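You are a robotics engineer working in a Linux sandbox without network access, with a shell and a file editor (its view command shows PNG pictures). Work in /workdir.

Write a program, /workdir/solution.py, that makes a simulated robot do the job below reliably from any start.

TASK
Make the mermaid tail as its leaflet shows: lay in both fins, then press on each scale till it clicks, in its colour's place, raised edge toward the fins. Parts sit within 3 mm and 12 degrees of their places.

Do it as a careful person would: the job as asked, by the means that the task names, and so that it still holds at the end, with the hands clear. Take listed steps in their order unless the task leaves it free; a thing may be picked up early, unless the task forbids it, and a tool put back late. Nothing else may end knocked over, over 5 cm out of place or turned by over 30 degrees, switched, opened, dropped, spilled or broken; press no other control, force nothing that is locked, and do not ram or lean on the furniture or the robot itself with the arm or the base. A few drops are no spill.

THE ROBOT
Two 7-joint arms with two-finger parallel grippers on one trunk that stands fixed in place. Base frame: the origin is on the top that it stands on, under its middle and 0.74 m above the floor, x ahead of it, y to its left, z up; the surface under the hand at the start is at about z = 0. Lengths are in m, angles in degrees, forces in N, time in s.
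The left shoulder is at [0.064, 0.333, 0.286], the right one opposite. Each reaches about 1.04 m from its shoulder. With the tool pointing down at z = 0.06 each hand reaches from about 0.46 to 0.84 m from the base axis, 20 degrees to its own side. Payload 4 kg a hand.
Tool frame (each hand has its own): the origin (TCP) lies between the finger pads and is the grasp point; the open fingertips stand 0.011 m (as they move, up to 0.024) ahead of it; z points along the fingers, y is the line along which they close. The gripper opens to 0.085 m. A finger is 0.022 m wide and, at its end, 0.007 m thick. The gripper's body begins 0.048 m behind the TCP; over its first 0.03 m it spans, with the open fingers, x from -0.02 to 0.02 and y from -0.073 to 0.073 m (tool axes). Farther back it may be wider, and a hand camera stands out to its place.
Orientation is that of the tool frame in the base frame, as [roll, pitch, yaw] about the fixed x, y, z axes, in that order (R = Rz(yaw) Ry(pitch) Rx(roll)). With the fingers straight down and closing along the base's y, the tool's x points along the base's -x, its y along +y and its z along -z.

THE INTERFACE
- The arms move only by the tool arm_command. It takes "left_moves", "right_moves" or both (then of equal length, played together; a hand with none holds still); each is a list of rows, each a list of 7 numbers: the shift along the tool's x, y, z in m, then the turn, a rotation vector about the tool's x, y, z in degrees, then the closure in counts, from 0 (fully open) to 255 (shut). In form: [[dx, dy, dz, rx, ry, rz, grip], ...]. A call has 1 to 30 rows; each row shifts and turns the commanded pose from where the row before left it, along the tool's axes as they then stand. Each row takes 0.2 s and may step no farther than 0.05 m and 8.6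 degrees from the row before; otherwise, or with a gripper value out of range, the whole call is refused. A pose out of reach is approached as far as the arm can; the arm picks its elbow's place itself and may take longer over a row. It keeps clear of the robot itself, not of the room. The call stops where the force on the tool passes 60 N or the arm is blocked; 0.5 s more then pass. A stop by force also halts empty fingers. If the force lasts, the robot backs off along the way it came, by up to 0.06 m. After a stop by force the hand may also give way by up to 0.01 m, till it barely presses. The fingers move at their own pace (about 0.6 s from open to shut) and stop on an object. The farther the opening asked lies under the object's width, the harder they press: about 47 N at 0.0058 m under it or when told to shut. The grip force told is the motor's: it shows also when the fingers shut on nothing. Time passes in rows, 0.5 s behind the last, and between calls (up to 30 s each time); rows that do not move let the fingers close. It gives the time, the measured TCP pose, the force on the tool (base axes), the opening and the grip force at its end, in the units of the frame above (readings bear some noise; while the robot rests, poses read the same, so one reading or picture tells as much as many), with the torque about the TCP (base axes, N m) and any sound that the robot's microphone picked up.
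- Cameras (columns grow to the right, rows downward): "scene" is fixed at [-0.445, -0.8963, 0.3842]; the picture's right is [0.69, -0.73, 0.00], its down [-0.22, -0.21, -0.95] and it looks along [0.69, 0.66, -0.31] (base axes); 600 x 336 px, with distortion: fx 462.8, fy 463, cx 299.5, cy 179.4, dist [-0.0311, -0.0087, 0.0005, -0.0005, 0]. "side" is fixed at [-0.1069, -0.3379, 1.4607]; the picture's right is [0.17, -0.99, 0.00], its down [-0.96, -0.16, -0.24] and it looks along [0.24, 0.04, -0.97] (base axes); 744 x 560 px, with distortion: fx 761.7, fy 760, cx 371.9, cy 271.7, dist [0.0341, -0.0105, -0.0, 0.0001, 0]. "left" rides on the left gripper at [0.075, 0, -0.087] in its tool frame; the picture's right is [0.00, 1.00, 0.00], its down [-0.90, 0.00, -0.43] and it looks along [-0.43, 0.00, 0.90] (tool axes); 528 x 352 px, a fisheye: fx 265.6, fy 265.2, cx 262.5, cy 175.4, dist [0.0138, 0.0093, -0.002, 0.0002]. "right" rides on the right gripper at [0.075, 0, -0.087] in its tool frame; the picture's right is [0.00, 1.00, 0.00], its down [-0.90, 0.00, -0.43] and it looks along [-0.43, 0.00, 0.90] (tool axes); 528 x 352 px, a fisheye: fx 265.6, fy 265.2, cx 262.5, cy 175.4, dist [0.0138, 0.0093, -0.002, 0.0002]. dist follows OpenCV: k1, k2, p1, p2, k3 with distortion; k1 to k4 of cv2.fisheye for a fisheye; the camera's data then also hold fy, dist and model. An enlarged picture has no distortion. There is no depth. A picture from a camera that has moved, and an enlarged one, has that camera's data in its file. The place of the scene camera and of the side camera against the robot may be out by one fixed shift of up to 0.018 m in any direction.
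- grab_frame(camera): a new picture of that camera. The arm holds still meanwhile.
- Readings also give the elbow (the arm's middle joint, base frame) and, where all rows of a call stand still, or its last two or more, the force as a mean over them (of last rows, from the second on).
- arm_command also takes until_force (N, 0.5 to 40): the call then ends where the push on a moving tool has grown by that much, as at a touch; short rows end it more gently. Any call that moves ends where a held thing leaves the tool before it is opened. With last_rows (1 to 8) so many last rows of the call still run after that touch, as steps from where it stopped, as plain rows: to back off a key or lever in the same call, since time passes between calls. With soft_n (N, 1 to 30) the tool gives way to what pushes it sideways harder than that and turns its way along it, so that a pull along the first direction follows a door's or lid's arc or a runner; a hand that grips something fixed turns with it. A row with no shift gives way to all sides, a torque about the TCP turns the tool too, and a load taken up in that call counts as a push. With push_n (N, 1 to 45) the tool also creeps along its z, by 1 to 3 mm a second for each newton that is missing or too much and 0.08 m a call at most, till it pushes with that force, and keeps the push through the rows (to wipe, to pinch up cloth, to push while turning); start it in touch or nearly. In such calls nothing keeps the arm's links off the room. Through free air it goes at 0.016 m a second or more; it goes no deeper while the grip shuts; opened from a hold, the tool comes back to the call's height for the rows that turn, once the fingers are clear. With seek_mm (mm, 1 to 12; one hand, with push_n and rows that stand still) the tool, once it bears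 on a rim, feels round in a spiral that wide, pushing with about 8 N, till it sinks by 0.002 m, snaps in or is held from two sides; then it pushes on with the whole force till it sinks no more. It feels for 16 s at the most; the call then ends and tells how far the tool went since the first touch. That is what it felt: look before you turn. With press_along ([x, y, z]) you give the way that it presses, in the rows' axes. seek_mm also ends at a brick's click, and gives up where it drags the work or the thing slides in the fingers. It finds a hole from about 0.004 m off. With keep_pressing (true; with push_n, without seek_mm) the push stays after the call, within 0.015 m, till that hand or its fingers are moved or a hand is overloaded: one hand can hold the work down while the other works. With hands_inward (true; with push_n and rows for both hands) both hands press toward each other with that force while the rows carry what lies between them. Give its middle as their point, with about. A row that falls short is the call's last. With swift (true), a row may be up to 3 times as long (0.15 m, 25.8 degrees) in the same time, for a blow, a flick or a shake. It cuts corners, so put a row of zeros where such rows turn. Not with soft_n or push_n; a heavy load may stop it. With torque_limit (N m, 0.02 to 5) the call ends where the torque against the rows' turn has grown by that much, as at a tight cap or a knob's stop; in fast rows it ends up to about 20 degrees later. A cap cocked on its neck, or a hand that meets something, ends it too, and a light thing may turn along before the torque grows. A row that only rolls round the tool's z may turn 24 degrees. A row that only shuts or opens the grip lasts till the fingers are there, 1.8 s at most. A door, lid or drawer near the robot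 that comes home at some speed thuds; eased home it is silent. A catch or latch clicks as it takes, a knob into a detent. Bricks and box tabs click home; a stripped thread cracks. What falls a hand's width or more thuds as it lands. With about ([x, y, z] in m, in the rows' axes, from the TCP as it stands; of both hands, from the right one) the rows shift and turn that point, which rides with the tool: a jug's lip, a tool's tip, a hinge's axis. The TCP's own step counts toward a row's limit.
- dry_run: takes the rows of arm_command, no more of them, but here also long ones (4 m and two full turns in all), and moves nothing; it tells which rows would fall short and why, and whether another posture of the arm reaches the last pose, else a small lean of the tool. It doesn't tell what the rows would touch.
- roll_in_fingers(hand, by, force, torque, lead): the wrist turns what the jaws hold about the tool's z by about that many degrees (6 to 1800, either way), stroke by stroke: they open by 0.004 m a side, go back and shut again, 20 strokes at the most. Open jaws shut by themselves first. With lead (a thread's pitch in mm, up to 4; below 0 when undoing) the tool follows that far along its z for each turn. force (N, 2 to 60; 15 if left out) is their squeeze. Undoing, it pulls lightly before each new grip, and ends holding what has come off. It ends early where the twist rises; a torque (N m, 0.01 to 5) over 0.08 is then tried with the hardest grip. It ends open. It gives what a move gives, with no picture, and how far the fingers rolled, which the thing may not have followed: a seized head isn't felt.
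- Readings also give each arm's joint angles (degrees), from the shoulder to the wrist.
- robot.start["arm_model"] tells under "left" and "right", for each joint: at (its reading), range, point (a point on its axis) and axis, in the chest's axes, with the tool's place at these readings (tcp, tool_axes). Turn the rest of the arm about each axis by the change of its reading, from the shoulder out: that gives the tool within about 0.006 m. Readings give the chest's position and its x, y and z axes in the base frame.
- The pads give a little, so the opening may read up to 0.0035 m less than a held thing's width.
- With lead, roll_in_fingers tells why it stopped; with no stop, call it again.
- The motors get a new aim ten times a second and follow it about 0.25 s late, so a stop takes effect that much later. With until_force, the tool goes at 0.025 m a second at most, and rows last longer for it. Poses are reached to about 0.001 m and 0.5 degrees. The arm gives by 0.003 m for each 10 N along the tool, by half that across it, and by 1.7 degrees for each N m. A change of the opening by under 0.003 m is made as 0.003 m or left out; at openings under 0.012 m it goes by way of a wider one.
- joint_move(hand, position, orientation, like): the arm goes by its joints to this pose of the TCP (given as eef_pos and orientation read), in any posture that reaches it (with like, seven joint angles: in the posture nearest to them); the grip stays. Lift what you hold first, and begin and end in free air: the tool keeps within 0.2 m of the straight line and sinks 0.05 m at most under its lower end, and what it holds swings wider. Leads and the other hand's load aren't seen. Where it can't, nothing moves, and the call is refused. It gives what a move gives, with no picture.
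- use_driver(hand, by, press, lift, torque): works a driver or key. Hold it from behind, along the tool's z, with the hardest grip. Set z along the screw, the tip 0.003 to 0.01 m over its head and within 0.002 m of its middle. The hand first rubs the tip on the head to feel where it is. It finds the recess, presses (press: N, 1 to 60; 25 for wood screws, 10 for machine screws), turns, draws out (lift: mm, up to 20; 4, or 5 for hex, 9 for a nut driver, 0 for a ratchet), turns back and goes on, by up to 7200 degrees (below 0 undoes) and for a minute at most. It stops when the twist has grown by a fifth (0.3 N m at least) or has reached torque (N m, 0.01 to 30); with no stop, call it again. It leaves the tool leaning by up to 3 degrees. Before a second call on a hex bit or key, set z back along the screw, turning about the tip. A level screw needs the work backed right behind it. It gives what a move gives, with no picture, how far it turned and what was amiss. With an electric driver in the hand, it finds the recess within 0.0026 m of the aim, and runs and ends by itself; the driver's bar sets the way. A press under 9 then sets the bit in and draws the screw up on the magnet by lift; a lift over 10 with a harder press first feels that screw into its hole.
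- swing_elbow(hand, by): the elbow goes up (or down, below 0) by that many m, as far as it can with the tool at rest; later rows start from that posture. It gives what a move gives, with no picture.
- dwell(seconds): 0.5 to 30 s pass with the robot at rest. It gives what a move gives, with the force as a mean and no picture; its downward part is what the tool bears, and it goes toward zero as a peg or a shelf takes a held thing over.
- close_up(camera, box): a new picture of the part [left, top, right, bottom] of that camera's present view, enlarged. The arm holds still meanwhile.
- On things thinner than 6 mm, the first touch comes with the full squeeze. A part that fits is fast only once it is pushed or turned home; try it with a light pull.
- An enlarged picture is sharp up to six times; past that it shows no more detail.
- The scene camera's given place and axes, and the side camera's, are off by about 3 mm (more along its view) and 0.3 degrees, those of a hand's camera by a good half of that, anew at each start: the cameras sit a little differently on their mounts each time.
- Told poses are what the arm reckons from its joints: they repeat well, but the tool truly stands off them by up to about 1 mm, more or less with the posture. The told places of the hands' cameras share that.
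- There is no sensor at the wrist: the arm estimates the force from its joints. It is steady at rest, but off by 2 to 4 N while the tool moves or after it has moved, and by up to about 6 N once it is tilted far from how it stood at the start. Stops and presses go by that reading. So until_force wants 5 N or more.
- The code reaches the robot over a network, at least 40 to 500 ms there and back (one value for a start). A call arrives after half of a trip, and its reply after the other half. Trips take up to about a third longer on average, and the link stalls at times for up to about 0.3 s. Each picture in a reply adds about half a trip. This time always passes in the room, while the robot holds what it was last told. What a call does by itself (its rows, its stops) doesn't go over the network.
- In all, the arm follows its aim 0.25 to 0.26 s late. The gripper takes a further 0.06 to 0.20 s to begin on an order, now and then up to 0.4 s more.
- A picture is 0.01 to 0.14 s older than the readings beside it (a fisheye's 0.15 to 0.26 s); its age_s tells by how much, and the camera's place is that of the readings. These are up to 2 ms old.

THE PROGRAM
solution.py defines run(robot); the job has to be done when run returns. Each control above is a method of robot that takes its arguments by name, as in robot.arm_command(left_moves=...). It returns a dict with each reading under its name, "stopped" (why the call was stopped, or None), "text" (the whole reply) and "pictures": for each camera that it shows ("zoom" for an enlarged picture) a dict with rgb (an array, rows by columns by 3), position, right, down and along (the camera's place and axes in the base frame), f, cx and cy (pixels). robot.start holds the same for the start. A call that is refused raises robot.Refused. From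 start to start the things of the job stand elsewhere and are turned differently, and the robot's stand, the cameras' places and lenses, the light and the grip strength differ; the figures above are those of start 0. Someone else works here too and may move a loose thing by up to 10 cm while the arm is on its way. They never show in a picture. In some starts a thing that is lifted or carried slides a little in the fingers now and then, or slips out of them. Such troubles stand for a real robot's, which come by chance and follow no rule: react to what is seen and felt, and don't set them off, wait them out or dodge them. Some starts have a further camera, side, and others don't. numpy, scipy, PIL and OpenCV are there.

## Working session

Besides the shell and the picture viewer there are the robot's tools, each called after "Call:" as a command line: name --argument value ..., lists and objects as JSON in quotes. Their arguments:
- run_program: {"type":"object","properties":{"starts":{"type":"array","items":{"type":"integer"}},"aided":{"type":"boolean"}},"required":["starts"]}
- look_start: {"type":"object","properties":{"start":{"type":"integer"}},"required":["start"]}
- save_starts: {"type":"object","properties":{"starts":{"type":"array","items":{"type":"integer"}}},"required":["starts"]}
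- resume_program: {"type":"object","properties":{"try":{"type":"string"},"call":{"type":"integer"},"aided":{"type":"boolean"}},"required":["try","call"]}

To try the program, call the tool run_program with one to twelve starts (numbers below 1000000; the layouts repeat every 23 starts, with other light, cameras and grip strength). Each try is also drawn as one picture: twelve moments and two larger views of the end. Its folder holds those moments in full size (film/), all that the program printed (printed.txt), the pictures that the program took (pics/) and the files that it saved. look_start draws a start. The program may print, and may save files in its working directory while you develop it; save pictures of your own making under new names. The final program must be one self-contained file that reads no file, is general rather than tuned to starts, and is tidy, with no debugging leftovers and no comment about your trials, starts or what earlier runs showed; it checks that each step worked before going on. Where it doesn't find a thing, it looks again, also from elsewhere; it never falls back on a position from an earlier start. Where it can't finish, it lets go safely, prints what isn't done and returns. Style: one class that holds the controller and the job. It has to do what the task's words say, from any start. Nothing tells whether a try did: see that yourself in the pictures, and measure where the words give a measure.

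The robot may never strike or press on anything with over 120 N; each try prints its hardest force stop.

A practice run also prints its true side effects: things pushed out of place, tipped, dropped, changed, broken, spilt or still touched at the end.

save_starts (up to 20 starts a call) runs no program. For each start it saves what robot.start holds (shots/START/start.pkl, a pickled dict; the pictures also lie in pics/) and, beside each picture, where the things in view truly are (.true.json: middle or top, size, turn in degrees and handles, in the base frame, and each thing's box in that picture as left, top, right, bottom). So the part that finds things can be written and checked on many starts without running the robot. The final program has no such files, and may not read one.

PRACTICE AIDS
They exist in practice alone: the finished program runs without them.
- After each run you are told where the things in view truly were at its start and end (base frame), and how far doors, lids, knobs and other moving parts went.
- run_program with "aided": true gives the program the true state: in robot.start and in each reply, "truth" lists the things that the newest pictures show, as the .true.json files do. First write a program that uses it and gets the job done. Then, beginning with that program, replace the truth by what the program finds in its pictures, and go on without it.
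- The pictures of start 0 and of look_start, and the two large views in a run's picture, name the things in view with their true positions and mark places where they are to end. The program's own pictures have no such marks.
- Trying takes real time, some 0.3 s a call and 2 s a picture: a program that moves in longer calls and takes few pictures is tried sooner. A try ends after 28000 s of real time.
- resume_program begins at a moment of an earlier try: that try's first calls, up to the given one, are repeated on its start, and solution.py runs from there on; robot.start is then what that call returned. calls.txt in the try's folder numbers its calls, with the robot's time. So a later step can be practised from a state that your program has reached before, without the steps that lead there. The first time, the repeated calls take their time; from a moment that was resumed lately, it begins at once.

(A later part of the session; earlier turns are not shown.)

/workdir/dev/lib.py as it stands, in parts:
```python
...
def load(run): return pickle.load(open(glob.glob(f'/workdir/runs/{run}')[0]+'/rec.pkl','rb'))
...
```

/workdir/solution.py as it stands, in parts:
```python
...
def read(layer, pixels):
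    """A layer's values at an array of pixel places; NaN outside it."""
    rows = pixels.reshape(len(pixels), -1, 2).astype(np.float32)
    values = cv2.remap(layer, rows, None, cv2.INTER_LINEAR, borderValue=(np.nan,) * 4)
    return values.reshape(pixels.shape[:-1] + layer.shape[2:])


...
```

Call:
run_program --starts '[9200,9204,9210,9211,9212,9214,9215,9216,9217,9220,9221,9222]'

```text
start 9200: the program ran to its end; ended at 1765 s after 961 calls; force stops 0; side effects: none; picture: runs/043_start9200/film.png
truly, at the start (base frame, m): tail form middle [0.305, -0.205, 0.01], turned -90.0 degrees; tail fin middle [0.533, 0.116, 0.005], turned 21.0 degrees; tail fin middle [0.47, -0.252, 0.005], turned 57.0 degrees; purple tail scale middle [0.46, -0.207, 0.011], turned 140.0 degrees; pink tail scale middle [0.208, -0.693, 0.01], turned 170.0 degrees; pink tail scale middle [0.246, 0.167, 0.022], turned -89.0 degrees; purple tail scale middle [0.162, 0.144, 0.01], turned 172.0 degrees; pink tail scale middle [0.275, -0.567, 0.022], turned 159.0 degrees; white tail scale middle [0.141, -0.604, 0.01], turned 99.0 degrees; pink tail scale middle [0.353, -0.686, 0.01], turned 60.0 degrees; purple tail scale middle [0.132, -0.408, 0.01], turned -59.0 degrees; pink tail scale middle [0.403, -0.003, 0.01], turned 106.0 degrees; pink tail scale middle [0.133, 0.053, 0.01], turned -168.0 degrees; purple tail scale middle [0.439, -0.609, 0.01], turned 57.0 degrees; white tail scale middle [0.189, -0.535, 0.01], turned 5.0 degrees; pink tail scale middle [0.161, -0.112, 0.01], turned -73.0 degrees
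truly, at the end (base frame, m): tail form middle [0.293, -0.24, 0.01], turned -90.0 degrees; tail fin middle [0.343, -0.346, 0.019], turned -48.0 degrees; tail fin middle [0.243, -0.345, 0.019], turned -132.0 degrees; purple tail scale middle [0.293, -0.279, 0.024], turned -89.0 degrees; pink tail scale middle [0.246, -0.143, 0.024], turned -90.0 degrees; pink tail scale middle [0.316, -0.109, 0.024], turned -91.0 degrees; purple tail scale middle [0.222, -0.109, 0.024], turned -90.0 degrees; pink tail scale middle [0.293, -0.211, 0.024], turned -91.0 degrees; white tail scale middle [0.316, -0.245, 0.024], turned -90.0 degrees; pink tail scale middle [0.269, -0.109, 0.024], turned -90.0 degrees; purple tail scale middle [0.363, -0.109, 0.024], turned -90.0 degrees; pink tail scale middle [0.269, -0.177, 0.024], turned -91.0 degrees; pink tail scale middle [0.316, -0.177, 0.024], turned -91.0 degrees; purple tail scale middle [0.363, -0.177, 0.024], turned -90.0 degrees; white tail scale middle [0.293, -0.143, 0.024], turned -90.0 degrees; pink tail scale middle [0.34, -0.143, 0.024], turned -90.0 degrees

start 9204: the program ran to its end; ended at 1890 s after 974 calls; force stops 0; side effects: none; picture: runs/043_start9204/film.png
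truly, at the start (base frame, m): tail form middle [0.222, 0.104, 0.01], turned -100.0 degrees; tail fin middle [0.477, 0.211, 0.005], turned -124.0 degrees; tail fin middle [0.469, -0.02, 0.005], turned -98.0 degrees; purple tail scale middle [0.476, 0.312, 0.01], turned 158.0 degrees; pink tail scale middle [0.291, -0.376, 0.01], turned -91.0 degrees; pink tail scale middle [0.143, 0.461, 0.01], turned 41.0 degrees; purple tail scale middle [0.186, 0.375, 0.011], turned -48.0 degrees; pink tail scale middle [0.499, -0.152, 0.01], turned -10.0 degrees; white tail scale middle [0.175, -0.367, 0.01], turned 118.0 degrees; pink tail scale middle [0.15, -0.194, 0.01], turned 24.0 degrees; purple tail scale middle [0.435, 0.08, 0.01], turned 75.0 degrees; pink tail scale middle [0.379, 0.49, 0.022], turned 61.0 degrees; pink tail scale middle [0.225, 0.54, 0.011], turned 37.0 degrees; purple tail scale middle [0.433, -0.232, 0.012], turned -21.0 degrees; white tail scale middle [0.388, -0.126, 0.022], turned -43.0 degrees; pink tail scale middle [0.484, 0.165, 0.011], turned -68.0 degrees
truly, at the end (base frame, m): tail form middle [0.222, 0.104, 0.01], turned -100.0 degrees; tail fin middle [0.154, 0.009, 0.019], turned -142.0 degrees; tail fin middle [0.253, -0.008, 0.019], turned -58.0 degrees; purple tail scale middle [0.303, 0.154, 0.024], turned -100.0 degrees; pink tail scale middle [0.285, 0.192, 0.024], turned -99.0 degrees; pink tail scale middle [0.268, 0.229, 0.024], turned -101.0 degrees; purple tail scale middle [0.176, 0.246, 0.024], turned -100.0 degrees; pink tail scale middle [0.21, 0.17, 0.024], turned -101.0 degrees; white tail scale middle [0.239, 0.2, 0.024], turned -102.0 degrees; pink tail scale middle [0.193, 0.208, 0.024], turned -99.0 degrees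; purple tail scale middle [0.314, 0.221, 0.024], turned -100.0 degrees; pink tail scale middle [0.222, 0.237, 0.024], turned -100.0 degrees; pink tail scale middle [0.256, 0.162, 0.024], turned -99.0 degrees; purple tail scale middle [0.164, 0.179, 0.024], turned -100.0 degrees; white tail scale middle [0.198, 0.104, 0.024], turned -101.0 degrees; pink tail scale middle [0.227, 0.133, 0.024], turned -101.0 degrees

start 9210: the program ran to its end; ended at 2059 s after 977 calls; force stops 0; side effects: none; picture: runs/043_start9210/film.png
truly, at the start (base frame, m): tail form middle [0.305, -0.005, 0.01], turned -90.0 degrees; tail fin middle [0.495, 0.089, 0.005], turned -115.0 degrees; tail fin middle [0.506, -0.04, 0.005], turned 85.0 degrees; purple tail scale middle [0.356, 0.337, 0.022], turned 131.0 degrees; pink tail scale middle [0.32, -0.5, 0.01], turned 136.0 degrees; pink tail scale middle [0.5, 0.289, 0.01], turned -161.0 degrees; purple tail scale middle [0.156, 0.247, 0.01], turned -88.0 degrees; pink tail scale middle [0.49, -0.102, 0.01], turned 47.0 degrees; white tail scale middle [0.452, -0.315, 0.01], turned -125.0 degrees; pink tail scale middle [0.185, -0.399, 0.012], turned 101.0 degrees; purple tail scale middle [0.461, -0.232, 0.01], turned -128.0 degrees; pink tail scale middle [0.397, 0.439, 0.012], turned 155.0 degrees; pink tail scale middle [0.149, 0.319, 0.01], turned -63.0 degrees; purple tail scale middle [0.153, -0.248, 0.01], turned 21.0 degrees; white tail scale middle [0.309, -0.207, 0.011], turned -176.0 degrees; pink tail scale middle [0.333, 0.213, 0.022], turned -132.0 degrees
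truly, at the end (base frame, m): tail form middle [0.305, -0.005, 0.01], turned -90.0 degrees; tail fin middle [0.355, -0.11, 0.019], turned -48.0 degrees; tail fin middle [0.255, -0.11, 0.019], turned -132.0 degrees; purple tail scale middle [0.235, 0.126, 0.024], turned -90.0 degrees; pink tail scale middle [0.305, 0.024, 0.024], turned -91.0 degrees; pink tail scale middle [0.352, 0.092, 0.024], turned -91.0 degrees; purple tail scale middle [0.376, 0.058, 0.024], turned -91.0 degrees; pink tail scale middle [0.282, 0.058, 0.024], turned -91.0 degrees; white tail scale middle [0.258, 0.024, 0.024], turned -90.0 degrees; pink tail scale middle [0.329, 0.126, 0.024], turned -91.0 degrees; purple tail scale middle [0.305, -0.044, 0.024], turned -91.0 degrees; pink tail scale middle [0.329, 0.058, 0.024], turned -90.0 degrees; pink tail scale middle [0.282, 0.126, 0.024], turned -90.0 degrees; purple tail scale middle [0.376, 0.126, 0.024], turned -91.0 degrees; white tail scale middle [0.282, -0.01, 0.024], turned -91.0 degrees; pink tail scale middle [0.258, 0.092, 0.024], turned -91.0 degrees

start 9211: the program ran to its end; ended at 1758 s after 918 calls; force stops 0; side effects: none; picture: runs/043_start9211/film.png
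truly, at the start (base frame, m): tail form middle [0.305, -0.205, 0.01], turned -90.0 degrees; tail fin middle [0.533, 0.099, 0.005], turned 57.0 degrees; tail fin middle [0.466, -0.188, 0.005], turned -102.0 degrees; purple tail scale middle [0.131, 0.169, 0.01], turned 109.0 degrees; pink tail scale middle [0.484, -0.508, 0.01], turned 161.0 degrees; pink tail scale middle [0.245, 0.263, 0.011], turned 180.0 degrees; purple tail scale middle [0.384, 0.272, 0.01], turned 161.0 degrees; pink tail scale middle [0.129, -0.602, 0.01], turned -48.0 degrees; white tail scale middle [0.337, -0.685, 0.01], turned 65.0 degrees; pink tail scale middle [0.158, -0.313, 0.01], turned -3.0 degrees; purple tail scale middle [0.336, -0.424, 0.022], turned -170.0 degrees; pink tail scale middle [0.16, 0.043, 0.01], turned -142.0 degrees; pink tail scale middle [0.366, 0.191, 0.022], turned -132.0 degrees; purple tail scale middle [0.139, -0.401, 0.01], turned -3.0 degrees; white tail scale middle [0.478, -0.59, 0.01], turned 68.0 degrees; pink tail scale middle [0.164, -0.221, 0.01], turned 72.0 degrees
truly, at the end (base frame, m): tail form middle [0.305, -0.205, 0.01], turned -90.0 degrees; tail fin middle [0.254, -0.31, 0.019], turned -132.0 degrees; tail fin middle [0.354, -0.309, 0.019], turned -48.0 degrees; purple tail scale middle [0.305, -0.244, 0.024], turned -90.0 degrees; pink tail scale middle [0.329, -0.142, 0.024], turned -94.0 degrees; pink tail scale middle [0.305, -0.176, 0.024], turned -89.0 degrees; purple tail scale middle [0.375, -0.142, 0.024], turned -89.0 degrees; pink tail scale middle [0.258, -0.108, 0.024], turned -90.0 degrees; white tail scale middle [0.258, -0.176, 0.024], turned -88.0 degrees; pink tail scale middle [0.328, -0.074, 0.024], turned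 -90.0 degrees; purple tail scale middle [0.234, -0.142, 0.024], turned -90.0 degrees; pink tail scale middle [0.281, -0.142, 0.024], turned -91.0 degrees; pink tail scale middle [0.281, -0.074, 0.024], turned -91.0 degrees; purple tail scale middle [0.375, -0.074, 0.024], turned -91.0 degrees; white tail scale middle [0.328, -0.21, 0.024], turned -91.0 degrees; pink tail scale middle [0.352, -0.108, 0.024], turned -95.0 degrees

start 9212: the program ran to its end; ended at 1984 s after 1021 calls; force stops 0; side effects: none; picture: runs/043_start9212/film.png
truly, at the start (base frame, m): tail form middle [0.307, -0.177, 0.01], turned -91.0 degrees; tail fin middle [0.464, -0.153, 0.005], turned -95.0 degrees; tail fin middle [0.459, -0.3, 0.005], turned 99.0 degrees; purple tail scale middle [0.312, 0.259, 0.01], turned 58.0 degrees; pink tail scale middle [0.213, -0.485, 0.022], turned -106.0 degrees; pink tail scale middle [0.388, 0.214, 0.022], turned 35.0 degrees; purple tail scale middle [0.149, -0.02, 0.01], turned -51.0 degrees; pink tail scale middle [0.508, -0.486, 0.01], turned -98.0 degrees; white tail scale middle [0.154, -0.327, 0.01], turned -30.0 degrees; pink tail scale middle [0.393, -0.532, 0.01], turned 142.0 degrees; purple tail scale middle [0.484, -0.267, 0.011], turned 105.0 degrees; pink tail scale middle [0.215, 0.067, 0.022], turned -154.0 degrees; pink tail scale middle [0.139, 0.205, 0.01], turned 13.0 degrees; purple tail scale middle [0.208, -0.684, 0.01], turned 50.0 degrees; white tail scale middle [0.494, -0.411, 0.01], turned 79.0 degrees; pink tail scale middle [0.394, 0.072, 0.022], turned 58.0 degrees
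truly, at the end (base frame, m): tail form middle [0.307, -0.177, 0.01], turned -91.0 degrees; tail fin middle [0.255, -0.282, 0.019], turned -133.0 degrees; tail fin middle [0.354, -0.281, 0.019], turned -48.0 degrees; purple tail scale middle [0.379, -0.047, 0.024], turned -92.0 degrees; pink tail scale middle [0.285, -0.045, 0.024], turned -92.0 degrees; pink tail scale middle [0.261, -0.079, 0.024], turned -91.0 degrees; purple tail scale middle [0.238, -0.045, 0.024], turned -91.0 degrees; pink tail scale middle [0.284, -0.113, 0.024], turned -91.0 degrees; white tail scale middle [0.308, -0.08, 0.024], turned -91.0 degrees; pink tail scale middle [0.331, -0.114, 0.024], turned -91.0 degrees; purple tail scale middle [0.237, -0.113, 0.024], turned -91.0 degrees; pink tail scale middle [0.307, -0.148, 0.024], turned -91.0 degrees; pink tail scale middle [0.355, -0.08, 0.024], turned -91.0 degrees; purple tail scale middle [0.306, -0.216, 0.024], turned -90.0 degrees; white tail scale middle [0.283, -0.181, 0.024], turned -91.0 degrees; pink tail scale middle [0.332, -0.046, 0.024], turned -91.0 degrees

start 9214: the program ran to its end; ended at 2306 s after 1123 calls; force stops 0; side effects: none; picture: runs/043_start9214/film.png
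truly, at the start (base frame, m): tail form middle [0.259, 0.102, 0.01], turned -91.0 degrees; tail fin middle [0.48, 0.258, 0.005], turned -83.0 degrees; tail fin middle [0.44, 0.053, 0.005], turned -69.0 degrees; purple tail scale middle [0.386, 0.396, 0.022], turned -155.0 degrees; pink tail scale middle [0.461, -0.223, 0.01], turned 160.0 degrees; pink tail scale middle [0.47, 0.26, 0.02], turned 113.0 degrees; purple tail scale middle [0.356, 0.307, 0.011], turned -160.0 degrees; pink tail scale middle [0.278, -0.312, 0.022], turned -32.0 degrees; white tail scale middle [0.297, -0.386, 0.01], turned 172.0 degrees; pink tail scale middle [0.133, -0.242, 0.01], turned -142.0 degrees; purple tail scale middle [0.447, 0.037, 0.02], turned 110.0 degrees; pink tail scale middle [0.465, 0.488, 0.01], turned -127.0 degrees; pink tail scale middle [0.248, 0.586, 0.01], turned -29.0 degrees; purple tail scale middle [0.187, -0.136, 0.011], turned 63.0 degrees; white tail scale middle [0.459, -0.332, 0.01], turned -108.0 degrees; pink tail scale middle [0.421, 0.134, 0.01], turned -27.0 degrees
truly, at the end (base frame, m): tail form middle [0.259, 0.102, 0.01], turned -91.0 degrees; tail fin middle [0.307, -0.004, 0.019], turned -49.0 degrees; tail fin middle [0.207, -0.002, 0.019], turned -133.0 degrees; purple tail scale middle [0.333, 0.231, 0.024], turned -92.0 degrees; pink tail scale middle [0.284, 0.165, 0.024], turned -94.0 degrees; pink tail scale middle [0.26, 0.131, 0.024], turned -92.0 degrees; purple tail scale middle [0.19, 0.167, 0.024], turned -91.0 degrees; pink tail scale middle [0.214, 0.2, 0.024], turned -92.0 degrees; white tail scale middle [0.213, 0.132, 0.024], turned -91.0 degrees; pink tail scale middle [0.286, 0.232, 0.024], turned -92.0 degrees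; purple tail scale middle [0.331, 0.163, 0.024], turned -92.0 degrees; pink tail scale middle [0.308, 0.198, 0.024], turned -91.0 degrees; pink tail scale middle [0.239, 0.234, 0.024], turned -92.0 degrees; purple tail scale middle [0.258, 0.063, 0.024], turned -92.0 degrees; white tail scale middle [0.236, 0.098, 0.024], turned -92.0 degrees; pink tail scale middle [0.237, 0.166, 0.024], turned -92.0 degrees

start 9215: the program ran to its end; ended at 1608 s after 855 calls; force stops 0; side effects: none; picture: runs/043_start9215/film.png
truly, at the start (base frame, m): tail form middle [0.301, -0.119, 0.01], turned -90.0 degrees; tail fin middle [0.482, -0.123, 0.005], turned -116.0 degrees; tail fin middle [0.499, -0.249, 0.005], turned -101.0 degrees; purple tail scale middle [0.21, 0.294, 0.022], turned -98.0 degrees; pink tail scale middle [0.398, -0.423, 0.022], turned -14.0 degrees; pink tail scale middle [0.384, 0.332, 0.011], turned -176.0 degrees; purple tail scale middle [0.133, 0.034, 0.01], turned -63.0 degrees; pink tail scale middle [0.269, -0.582, 0.01], turned -150.0 degrees; white tail scale middle [0.558, -0.444, 0.01], turned 158.0 degrees; pink tail scale middle [0.157, -0.459, 0.01], turned 104.0 degrees; purple tail scale middle [0.274, -0.341, 0.022], turned 107.0 degrees; pink tail scale middle [0.153, 0.151, 0.01], turned -99.0 degrees; pink tail scale middle [0.487, 0.026, 0.01], turned -101.0 degrees; purple tail scale middle [0.165, -0.361, 0.01], turned 107.0 degrees; white tail scale middle [0.181, -0.584, 0.01], turned 44.0 degrees; pink tail scale middle [0.459, 0.104, 0.01], turned 77.0 degrees
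truly, at the end (base frame, m): tail form middle [0.301, -0.119, 0.01], turned -90.0 degrees; tail fin middle [0.352, -0.223, 0.019], turned -48.0 degrees; tail fin middle [0.251, -0.224, 0.019], turned -132.0 degrees; purple tail scale middle [0.23, 0.012, 0.024], turned -90.0 degrees; pink tail scale middle [0.277, 0.012, 0.024], turned -90.0 degrees; pink tail scale middle [0.301, -0.09, 0.024], turned -90.0 degrees; purple tail scale middle [0.372, -0.056, 0.024], turned -90.0 degrees; pink tail scale middle [0.254, -0.022, 0.024], turned -90.0 degrees; white tail scale middle [0.301, -0.022, 0.024], turned -90.0 degrees; pink tail scale middle [0.324, 0.012, 0.024], turned -91.0 degrees; purple tail scale middle [0.231, -0.056, 0.024], turned -90.0 degrees; pink tail scale middle [0.348, -0.022, 0.024], turned -90.0 degrees; pink tail scale middle [0.325, -0.056, 0.024], turned -91.0 degrees; purple tail scale middle [0.371, 0.012, 0.024], turned -90.0 degrees; white tail scale middle [0.325, -0.124, 0.024], turned -90.0 degrees; pink tail scale middle [0.278, -0.056, 0.024], turned -91.0 degrees

start 9216: the program ran to its end; ended at 1935 s after 1049 calls; force stops 0; side effects: none; picture: runs/043_start9216/film.png
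truly, at the start (base frame, m): tail form middle [0.305, -0.005, 0.01], turned -90.0 degrees; tail fin middle [0.471, 0.088, 0.005], turned 94.0 degrees; tail fin middle [0.472, -0.189, 0.005], turned 81.0 degrees; purple tail scale middle [0.483, 0.215, 0.01], turned -88.0 degrees; pink tail scale middle [0.369, -0.353, 0.022], turned -86.0 degrees; pink tail scale middle [0.315, 0.211, 0.022], turned -25.0 degrees; purple tail scale middle [0.458, 0.319, 0.01], turned 117.0 degrees; pink tail scale middle [0.158, -0.388, 0.01], turned 88.0 degrees; white tail scale middle [0.153, -0.149, 0.01], turned -72.0 degrees; pink tail scale middle [0.449, -0.353, 0.01], turned -173.0 degrees; purple tail scale middle [0.179, -0.469, 0.01], turned -50.0 degrees; pink tail scale middle [0.164, 0.335, 0.01], turned -60.0 degrees; pink tail scale middle [0.38, 0.375, 0.022], turned -121.0 degrees; purple tail scale middle [0.16, -0.282, 0.01], turned 114.0 degrees; white tail scale middle [0.469, -0.435, 0.01], turned 126.0 degrees; pink tail scale middle [0.296, 0.324, 0.022], turned -80.0 degrees
truly, at the end (base frame, m): tail form middle [0.296, -0.041, 0.01], turned -91.0 degrees; tail fin middle [0.244, -0.145, 0.019], turned -133.0 degrees; tail fin middle [0.344, -0.147, 0.019], turned -49.0 degrees; purple tail scale middle [0.227, 0.023, 0.024], turned -92.0 degrees; pink tail scale middle [0.322, 0.089, 0.024], turned -92.0 degrees; pink tail scale middle [0.274, 0.022, 0.024], turned -91.0 degrees; purple tail scale middle [0.368, 0.02, 0.024], turned -92.0 degrees; pink tail scale middle [0.321, 0.021, 0.024], turned -92.0 degrees; white tail scale middle [0.25, -0.011, 0.024], turned -91.0 degrees; pink tail scale middle [0.275, 0.09, 0.024], turned -92.0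 degrees; purple tail scale middle [0.369, 0.088, 0.024], turned -92.0 degrees; pink tail scale middle [0.345, 0.055, 0.024], turned -91.0 degrees; pink tail scale middle [0.297, -0.012, 0.024], turned -92.0 degrees; purple tail scale middle [0.228, 0.091, 0.024], turned -92.0 degrees; white tail scale middle [0.319, -0.047, 0.024], turned -92.0 degrees; pink tail scale middle [0.251, 0.057, 0.024], turned -91.0 degrees

start 9217: the program ran to its end; ended at 2122 s after 1018 calls; force stops 0; side effects: none; picture: runs/043_start9217/film.png
truly, at the start (base frame, m): tail form middle [0.305, 0.095, 0.01], turned -90.0 degrees; tail fin middle [0.476, 0.293, 0.005], turned -98.0 degrees; tail fin middle [0.461, -0.018, 0.005], turned -81.0 degrees; purple tail scale middle [0.202, 0.567, 0.01], turned -163.0 degrees; pink tail scale middle [0.291, -0.387, 0.01], turned -71.0 degrees; pink tail scale middle [0.129, 0.423, 0.01], turned -13.0 degrees; purple tail scale middle [0.15, 0.214, 0.01], turned 95.0 degrees; pink tail scale middle [0.137, -0.232, 0.01], turned -112.0 degrees; white tail scale middle [0.401, -0.129, 0.022], turned 66.0 degrees; pink tail scale middle [0.329, -0.168, 0.022], turned -12.0 degrees; purple tail scale middle [0.403, -0.357, 0.01], turned -40.0 degrees; pink tail scale middle [0.327, 0.454, 0.022], turned 112.0 degrees; pink tail scale middle [0.261, 0.291, 0.012], turned -114.0 degrees; purple tail scale middle [0.243, -0.233, 0.022], turned 78.0 degrees; white tail scale middle [0.454, -0.249, 0.01], turned -35.0 degrees; pink tail scale middle [0.457, 0.116, 0.01], turned 69.0 degrees
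truly, at the end (base frame, m): tail form middle [0.305, 0.095, 0.01], turned -90.0 degrees; tail fin middle [0.355, -0.01, 0.019], turned -48.0 degrees; tail fin middle [0.255, -0.01, 0.019], turned -132.0 degrees; purple tail scale middle [0.376, 0.158, 0.024], turned -92.0 degrees; pink tail scale middle [0.329, 0.158, 0.024], turned -91.0 degrees; pink tail scale middle [0.282, 0.226, 0.024], turned -90.0 degrees; purple tail scale middle [0.305, 0.056, 0.024], turned -91.0 degrees; pink tail scale middle [0.258, 0.192, 0.024], turned -91.0 degrees; white tail scale middle [0.352, 0.124, 0.024], turned -90.0 degrees; pink tail scale middle [0.282, 0.158, 0.024], turned -90.0 degrees; purple tail scale middle [0.235, 0.226, 0.024], turned -90.0 degrees; pink tail scale middle [0.352, 0.192, 0.024], turned -90.0 degrees; pink tail scale middle [0.329, 0.226, 0.024], turned -90.0 degrees; purple tail scale middle [0.376, 0.226, 0.024], turned -91.0 degrees; white tail scale middle [0.282, 0.09, 0.024], turned -90.0 degrees; pink tail scale middle [0.305, 0.124, 0.024], turned -90.0 degrees

start 9220: the program ran to its end; ended at 1993 s after 958 calls; force stops 0; side effects: none; picture: runs/043_start9220/film.png
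truly, at the start (base frame, m): tail form middle [0.234, -0.084, 0.01], turned 84.0 degrees; tail fin middle [0.453, -0.026, 0.005], turned 151.0 degrees; tail fin middle [0.466, -0.373, 0.005], turned 86.0 degrees; purple tail scale middle [0.251, 0.355, 0.01], turned -173.0 degrees; pink tail scale middle [0.49, -0.453, 0.01], turned -134.0 degrees; pink tail scale middle [0.436, -0.092, 0.01], turned -151.0 degrees; purple tail scale middle [0.389, 0.158, 0.022], turned 148.0 degrees; pink tail scale middle [0.235, -0.463, 0.022], turned 52.0 degrees; white tail scale middle [0.429, -0.359, 0.01], turned -35.0 degrees; pink tail scale middle [0.132, -0.509, 0.01], turned 69.0 degrees; purple tail scale middle [0.389, -0.461, 0.022], turned 56.0 degrees; pink tail scale middle [0.25, 0.229, 0.022], turned -67.0 degrees; pink tail scale middle [0.346, 0.372, 0.01], turned 65.0 degrees; purple tail scale middle [0.214, -0.346, 0.022], turned -113.0 degrees; white tail scale middle [0.272, -0.552, 0.012], turned -85.0 degrees; pink tail scale middle [0.473, 0.115, 0.01], turned 6.0 degrees
truly, at the end (base frame, m): tail form middle [0.234, -0.084, 0.01], turned 84.0 degrees; tail fin middle [0.196, 0.026, 0.019], turned 126.0 degrees; tail fin middle [0.295, 0.015, 0.019], turned 42.0 degrees; purple tail scale middle [0.157, -0.139, 0.024], turned 84.0 degrees; pink tail scale middle [0.176, -0.175, 0.024], turned 84.0 degrees; pink tail scale middle [0.231, -0.113, 0.024], turned 84.0 degrees; purple tail scale middle [0.238, -0.045, 0.024], turned 84.0 degrees; pink tail scale middle [0.27, -0.185, 0.024], turned 84.0 degrees; white tail scale middle [0.211, -0.076, 0.024], turned 84.0 degrees; pink tail scale middle [0.243, -0.217, 0.024], turned 84.0 degrees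; purple tail scale middle [0.149, -0.206, 0.024], turned 84.0 degrees; pink tail scale middle [0.196, -0.211, 0.024], turned 83.0 degrees; pink tail scale middle [0.203, -0.144, 0.024], turned 84.0 degrees; purple tail scale middle [0.297, -0.154, 0.024], turned 84.0 degrees; white tail scale middle [0.223, -0.18, 0.024], turned 84.0 degrees; pink tail scale middle [0.25, -0.149, 0.024], turned 84.0 degrees

start 9221: the program ran to its end; ended at 1807 s after 914 calls; force stops 0; side effects: none; picture: runs/043_start9221/film.png
truly, at the start (base frame, m): tail form middle [0.305, -0.105, 0.01], turned -90.0 degrees; tail fin middle [0.473, -0.002, 0.005], turned -113.0 degrees; tail fin middle [0.456, -0.178, 0.005], turned 103.0 degrees; purple tail scale middle [0.293, 0.114, 0.022], turned -55.0 degrees; pink tail scale middle [0.363, -0.415, 0.022], turned -59.0 degrees; pink tail scale middle [0.467, 0.192, 0.01], turned -130.0 degrees; purple tail scale middle [0.156, -0.05, 0.01], turned 161.0 degrees; pink tail scale middle [0.143, -0.412, 0.01], turned -99.0 degrees; white tail scale middle [0.327, -0.571, 0.01], turned -115.0 degrees; pink tail scale middle [0.184, -0.57, 0.01], turned -27.0 degrees; purple tail scale middle [0.458, -0.37, 0.01], turned 10.0 degrees; pink tail scale middle [0.157, 0.314, 0.01], turned 113.0 degrees; pink tail scale middle [0.142, 0.191, 0.01], turned -23.0 degrees; purple tail scale middle [0.457, -0.491, 0.01], turned 62.0 degrees; white tail scale middle [0.269, -0.309, 0.012], turned 91.0 degrees; pink tail scale middle [0.385, 0.188, 0.022], turned 44.0 degrees
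truly, at the end (base frame, m): tail form middle [0.305, -0.105, 0.01], turned -90.0 degrees; tail fin middle [0.255, -0.211, 0.019], turned -132.0 degrees; tail fin middle [0.355, -0.211, 0.019], turned -48.0 degrees; purple tail scale middle [0.235, -0.042, 0.024], turned -90.0 degrees; pink tail scale middle [0.282, -0.042, 0.024], turned -91.0 degrees; pink tail scale middle [0.329, -0.042, 0.024], turned -95.0 degrees; purple tail scale middle [0.376, 0.026, 0.024], turned -90.0 degrees; pink tail scale middle [0.329, 0.026, 0.024], turned -91.0 degrees; white tail scale middle [0.258, -0.076, 0.024], turned -89.0 degrees; pink tail scale middle [0.352, -0.008, 0.024], turned -90.0 degrees; purple tail scale middle [0.235, 0.026, 0.024], turned -90.0 degrees; pink tail scale middle [0.282, 0.026, 0.024], turned -90.0 degrees; pink tail scale middle [0.258, -0.008, 0.024], turned -90.0 degrees; purple tail scale middle [0.376, -0.042, 0.024], turned -90.0 degrees; white tail scale middle [0.282, -0.11, 0.024], turned -90.0 degrees; pink tail scale middle [0.305, -0.076, 0.024], turned -90.0 degrees

start 9222: the program ran to its end; ended at 1882 s after 969 calls; force stops 0; side effects: none; picture: runs/043_start9222/film.png
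truly, at the start (base frame, m): tail form middle [0.305, -0.205, 0.01], turned -90.0 degrees; tail fin middle [0.465, -0.177, 0.005], turned 74.0 degrees; tail fin middle [0.469, -0.469, 0.005], turned 123.0 degrees; purple tail scale middle [0.384, 0.019, 0.022], turned -173.0 degrees; pink tail scale middle [0.432, -0.47, 0.01], turned 91.0 degrees; pink tail scale middle [0.163, 0.109, 0.01], turned -172.0 degrees; purple tail scale middle [0.27, 0.119, 0.022], turned 36.0 degrees; pink tail scale middle [0.509, -0.462, 0.01], turned 135.0 degrees; white tail scale middle [0.157, -0.264, 0.01], turned 12.0 degrees; pink tail scale middle [0.138, -0.531, 0.01], turned 119.0 degrees; purple tail scale middle [0.266, -0.425, 0.022], turned -165.0 degrees; pink tail scale middle [0.352, 0.12, 0.022], turned -12.0 degrees; pink tail scale middle [0.364, 0.265, 0.01], turned 28.0 degrees; purple tail scale middle [0.223, -0.59, 0.022], turned -84.0 degrees; white tail scale middle [0.138, -0.454, 0.01], turned 65.0 degrees; pink tail scale middle [0.46, 0.145, 0.01], turned 43.0 degrees
truly, at the end (base frame, m): tail form middle [0.305, -0.205, 0.01], turned -90.0 degrees; tail fin middle [0.355, -0.309, 0.019], turned -48.0 degrees; tail fin middle [0.255, -0.31, 0.019], turned -132.0 degrees; purple tail scale middle [0.305, -0.244, 0.024], turned -90.0 degrees; pink tail scale middle [0.305, -0.176, 0.024], turned -92.0 degrees; pink tail scale middle [0.329, -0.074, 0.024], turned -90.0 degrees; purple tail scale middle [0.235, -0.142, 0.024], turned -90.0 degrees; pink tail scale middle [0.282, -0.142, 0.024], turned -91.0 degrees; white tail scale middle [0.305, -0.108, 0.024], turned -90.0 degrees; pink tail scale middle [0.258, -0.108, 0.024], turned -91.0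 degrees; purple tail scale middle [0.376, -0.074, 0.024], turned -90.0 degrees; pink tail scale middle [0.329, -0.142, 0.024], turned -90.0 degrees; pink tail scale middle [0.282, -0.074, 0.024], turned -90.0 degrees; purple tail scale middle [0.235, -0.074, 0.024], turned -90.0 degrees; white tail scale middle [0.258, -0.176, 0.024], turned -92.0 degrees; pink tail scale middle [0.352, -0.108, 0.024], turned -90.0 degrees
```

```bash
cd /workdir/runs; for d in 043_*; do echo "$d printed=$(wc -c < $d/printed.txt) $(ls $d | tr '\n' ' ')"; done; head -c 1500 043_start9200/calls.txt; ls 043_start9200/pics | wc -l; ls 043_start9200/pics | head -30; ls 043_start9200/film
```

```text
043_start9200 printed=0 calls.txt film film.png pics printed.txt solution.py 
043_start9204 printed=0 calls.txt film film.png pics printed.txt solution.py 
043_start9210 printed=0 calls.txt film film.png pics printed.txt solution.py 
043_start9211 printed=0 calls.txt film film.png pics printed.txt solution.py 
043_start9212 printed=0 calls.txt film film.png pics printed.txt solution.py 
043_start9214 printed=0 calls.txt film film.png pics printed.txt solution.py 
043_start9215 printed=0 calls.txt film film.png pics printed.txt solution.py 
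043_start9216 printed=0 calls.txt film film.png pics printed.txt solution.py 
043_start9217 printed=0 calls.txt film film.png pics printed.txt solution.py 
043_start9220 printed=0 calls.txt film film.png pics printed.txt solution.py 
043_start9221 printed=0 calls.txt film film.png pics printed.txt solution.py 
043_start9222 printed=0 calls.txt film film.png pics printed.txt solution.py 
1 2.1 s joint_move
2 5.8 s joint_move
3 6.9 s dwell
4 6.9 s close_up
5 9.8 s joint_move
6 10.8 s dwell
7 10.9 s close_up
8 14.0 s joint_move
9 15.1 s dwell
10 15.1 s close_up
11 25.8 s joint_move
12 26.9 s dwell
13 26.9 s close_up
14 29.4 s joint_move
15 35.4 s joint_move
16 36.5 s dwell
17 36.5 s close_up
18 38.6 s joint_move
19 39.7 s dwell
20 39.7 s close_up
21 42.5 s joint_move
22 43.6 s dwell
23 43.6 s close_up
24 46.0 s joint_move
25 47.1 s dwell
26 47.1 s close_up
27 59.3 s joint_move
28 60.7 s arm_command
29 65.2 s arm_command
30 66.2 s dwell
31 68.4 s arm_command
32 69.7 s arm_command
33 70.8 s dwell
34 70.8 s close_up
35 74.0 s joint_move
36 75.0 s dwell
37 75.1 s close_up
38 78.7 s joint_move
39 80.2 s arm_command
40 84.8 s arm_command
41 85.8 s dwell
42 88.0 s arm_command
43 89.5 s arm_command
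44 90.6 s dwell
45 90.6 s close_up
46 93.5 s joint_move
47 94.6 s dwell
48 94.6 s close_up
49 98.9 s joint_move
50 99.9 s dwell
51 100.0 s close_up
52 104.2 s joint_move
53 105.2 s dwell
54 105.3 s close_up
55 114.9 s joint_move
56 116.0 s dwell
57 116.0 s close_up
58 119.0 s joint_move
59 125.9 s joint_move
60 127.3 s arm_command
61 131.8 s arm_command
62 132.8 s dwell
63 135.0 s arm_command
64 136.5 s arm_command
65 137.6 s dwell
66 137.6 s close_up
67 139.8 s joint_move
68 140.8 s dwell
69 140.9 s close_up
70 154.3 s joint_move
71 155.3 s dwell
72 155.4 s close_up
73 159.9 s joint_move
74 161.0 s dwell
75 161.1 s close_up
76 165.7 s joint_move
77 166.7 s dwell
78 166.8 s 410
000_left.json
000_left.png
000_right.json
000_right.png
000_scene.json
000_scene.png
000_side.json
000_side.png
005_zoom.json
005_zoom.png
009_zoom.json
009_zoom.png
012_zoom.json
012_zoom.png
016_zoom.json
016_zoom.png
021_zoom.json
021_zoom.png
024_zoom.json
024_zoom.png
028_zoom.json
028_zoom.png
031_zoom.json
031_zoom.png
042_zoom.json
042_zoom.png
045_zoom.json
045_zoom.png
056_zoom.json
056_zoom.png
00_0s.png
01_71s.png
02_115s.png
03_195s.png
04_272s.png
05_441s.png
06_607s.png
07_880s.png
08_1033s.png
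09_1273s.png
10_1490s.png
11_1765s.png
```

View /workdir/runs/043_start9200/film.png

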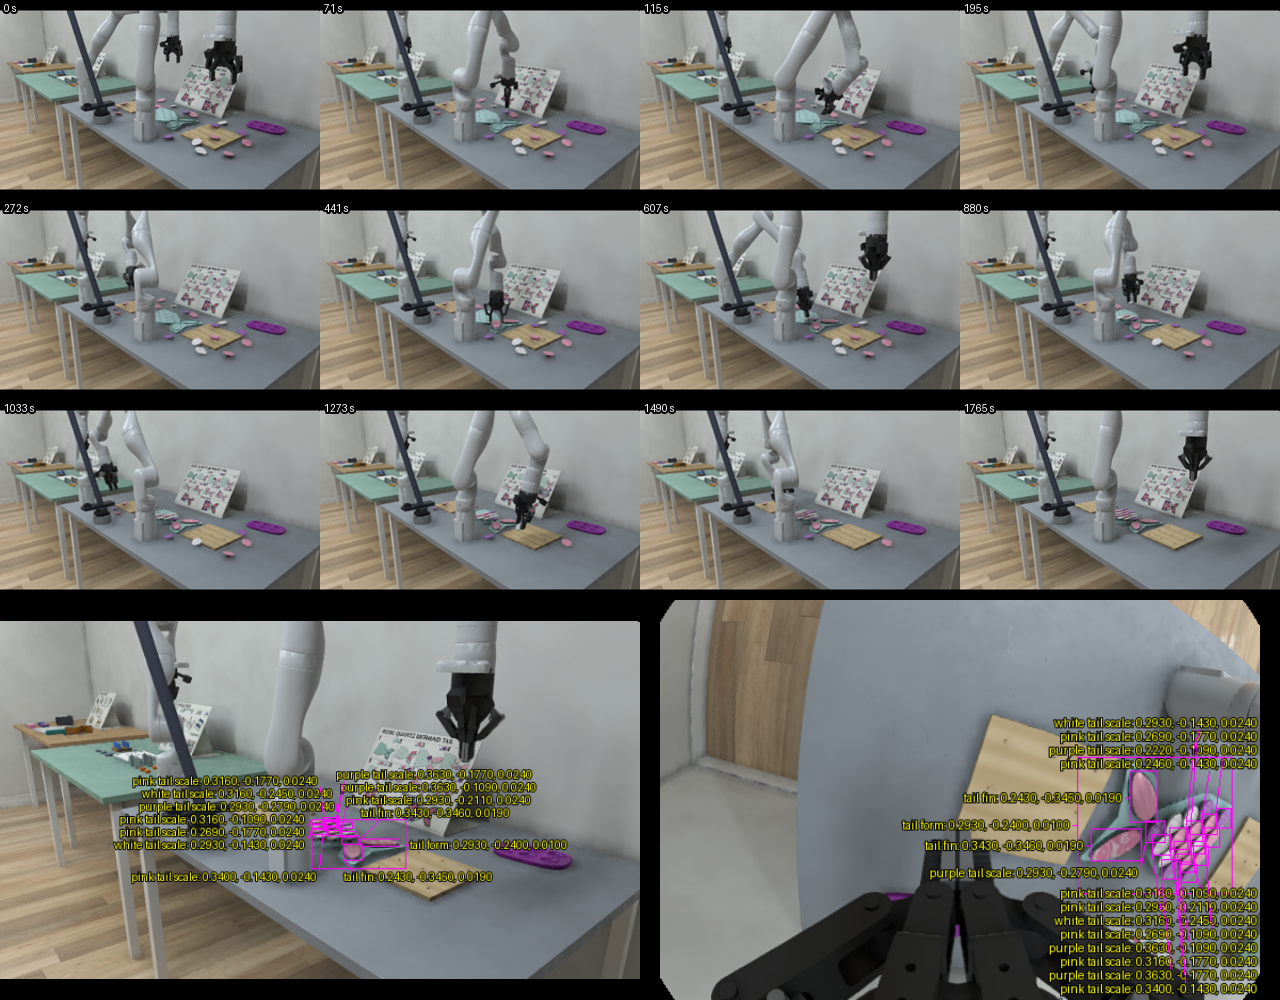

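```bash
cd /workdir && cp solution.py final_043.py && cmp solution.py runs/043_start9200/solution.py && echo identical; cat runs/043_start9200/pics/042_zoom.json | head -c 600; echo; grep -ho "[a-z].*" runs/043_start9200/calls.txt | awk '{ $1=""; print }' | sort | uniq -c | sort -rn | head
cat > dev/end043.py <<'E'
import glob, json, cv2, numpy as np, re
forms={9200:(.293,-.24,-90),9204:(.222,.104,-100),9210:(.305,-.005,-90),9211:(.305,-.205,-90),9212:(.307,-.177,-91),9214:(.259,.102,-91),
9215:(.301,-.119,-90),9216:(.296,-.041,-91),9217:(.305,.095,-90),9220:(.234,-.084,84),9221:(.305,-.105,-90),9222:(.305,-.205,-90)}
tiles=[]
for s,(x,y,a) in forms.items():
    a=np.radians(a); ex=np.array([np.cos(a),np.sin(a),0]); ey=np.array([-np.sin(a),np.cos(a),0])
    u,v=np.meshgrid(np.linspace(-.18,.18,420),np.linspace(.12,-.12,280))
    P=np.array([x,y,.025])+u[...,None]*ex+v[...,None]*ey
    best=None
    for f in sorted(glob.glob(f'runs/043_start{s}/pics/*_zoom.json'),key=lambda f:int(re.search(r'(\d+)_zoom',f)[1]))[-4:]:
        c=json.load(open(f)); im=cv2.imread(f[:-4]+'png')
        d=P-np.array(c['position']); z=d@np.array(c['along'])
        X=d@np.array(c['right'])/z*c['f']+c['cx']; Y=d@np.array(c['down'])/z*c['f']+c['cy']
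        w=cv2.remap(im,X.astype('f4'),Y.astype('f4'),cv2.INTER_LINEAR)
        cov=(w.sum(-1)>150).mean()
        if best is None or cov>best[0]: best=(cov,w)
    t=best[1].copy(); cv2.putText(t,str(s),(5,18),0,.6,(0,255,255),2); tiles.append(t)
cv2.imwrite('dev/end043.png',np.vstack([np.hstack(tiles[i:i+3]) for i in range(0,12,3)]))
E
python3 dev/end043.py
```

```text
identical
{"position": [0.305, -0.2545, 0.1982], "right": [0.7434, 0.6688, 0.0012], "down": [0.6036, -0.6717, 0.4295], "along": [0.2881, -0.3187, -0.9031], "f": 317.4, "cx": 266.2, "cy": 264.9, "age_s": 0.209}
    343  arm_command
    228  dwell
    201  close_up
    189  joint_move
```

View /workdir/dev/end043.png

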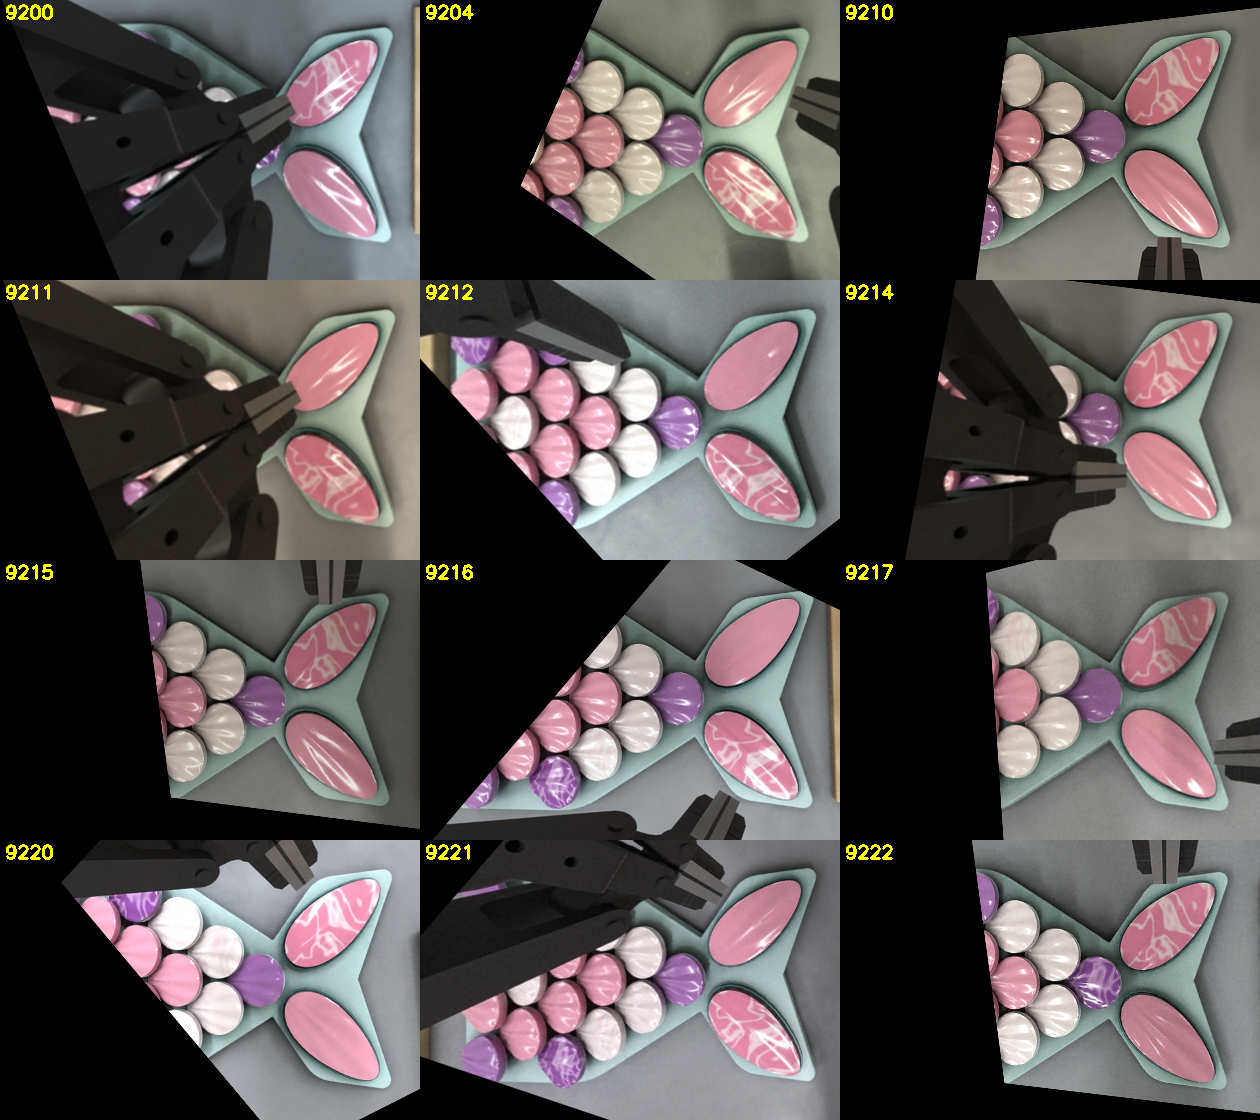

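```bash
cd /workdir && python3 - <<'E'
s=open('dev/end043.py').read()
s=s.replace("[-4:]:","[-7:][::-1]:").replace("""        cov=(w.sum(-1)>150).mean()
        if best is None or cov>best[0]: best=(cov,w)
""","""        if best is None: best=(0,np.zeros_like(w))
        ok=cv2.erode((cv2.blur(w,(5,5)).sum(-1)>230).astype('u1'),np.ones((9,9)))>0
        m=ok&(best[1].sum(-1)==0); best[1][m]=w[m]
""")
open('dev/end043b.py','w').write(s.replace('end043.png','end043b.png'))
E
python3 dev/end043b.py; sed -n 24,40p runs/043_start9216/calls.txt | tr '\n' ';'
printf 'def run(robot):\n    s = robot.start\n    print({k: s[k] for k in s if k.endswith(("eef_pos", "ft_force", "width"))}, s["stopped"])\n' > solution.py
```

```text
24 55.3 s joint_move;25 56.4 s dwell;26 56.5 s close_up;27 66.9 s joint_move;28 68.7 s arm_command;29 73.2 s arm_command;30 74.3 s dwell;31 76.5 s arm_command;32 77.9 s arm_command;33 79.0 s dwell;34 79.1 s close_up;35 81.9 s joint_move;36 83.0 s dwell;37 83.0 s close_up;38 86.3 s joint_move;39 87.9 s arm_command;40 92.5 s arm_command;
```

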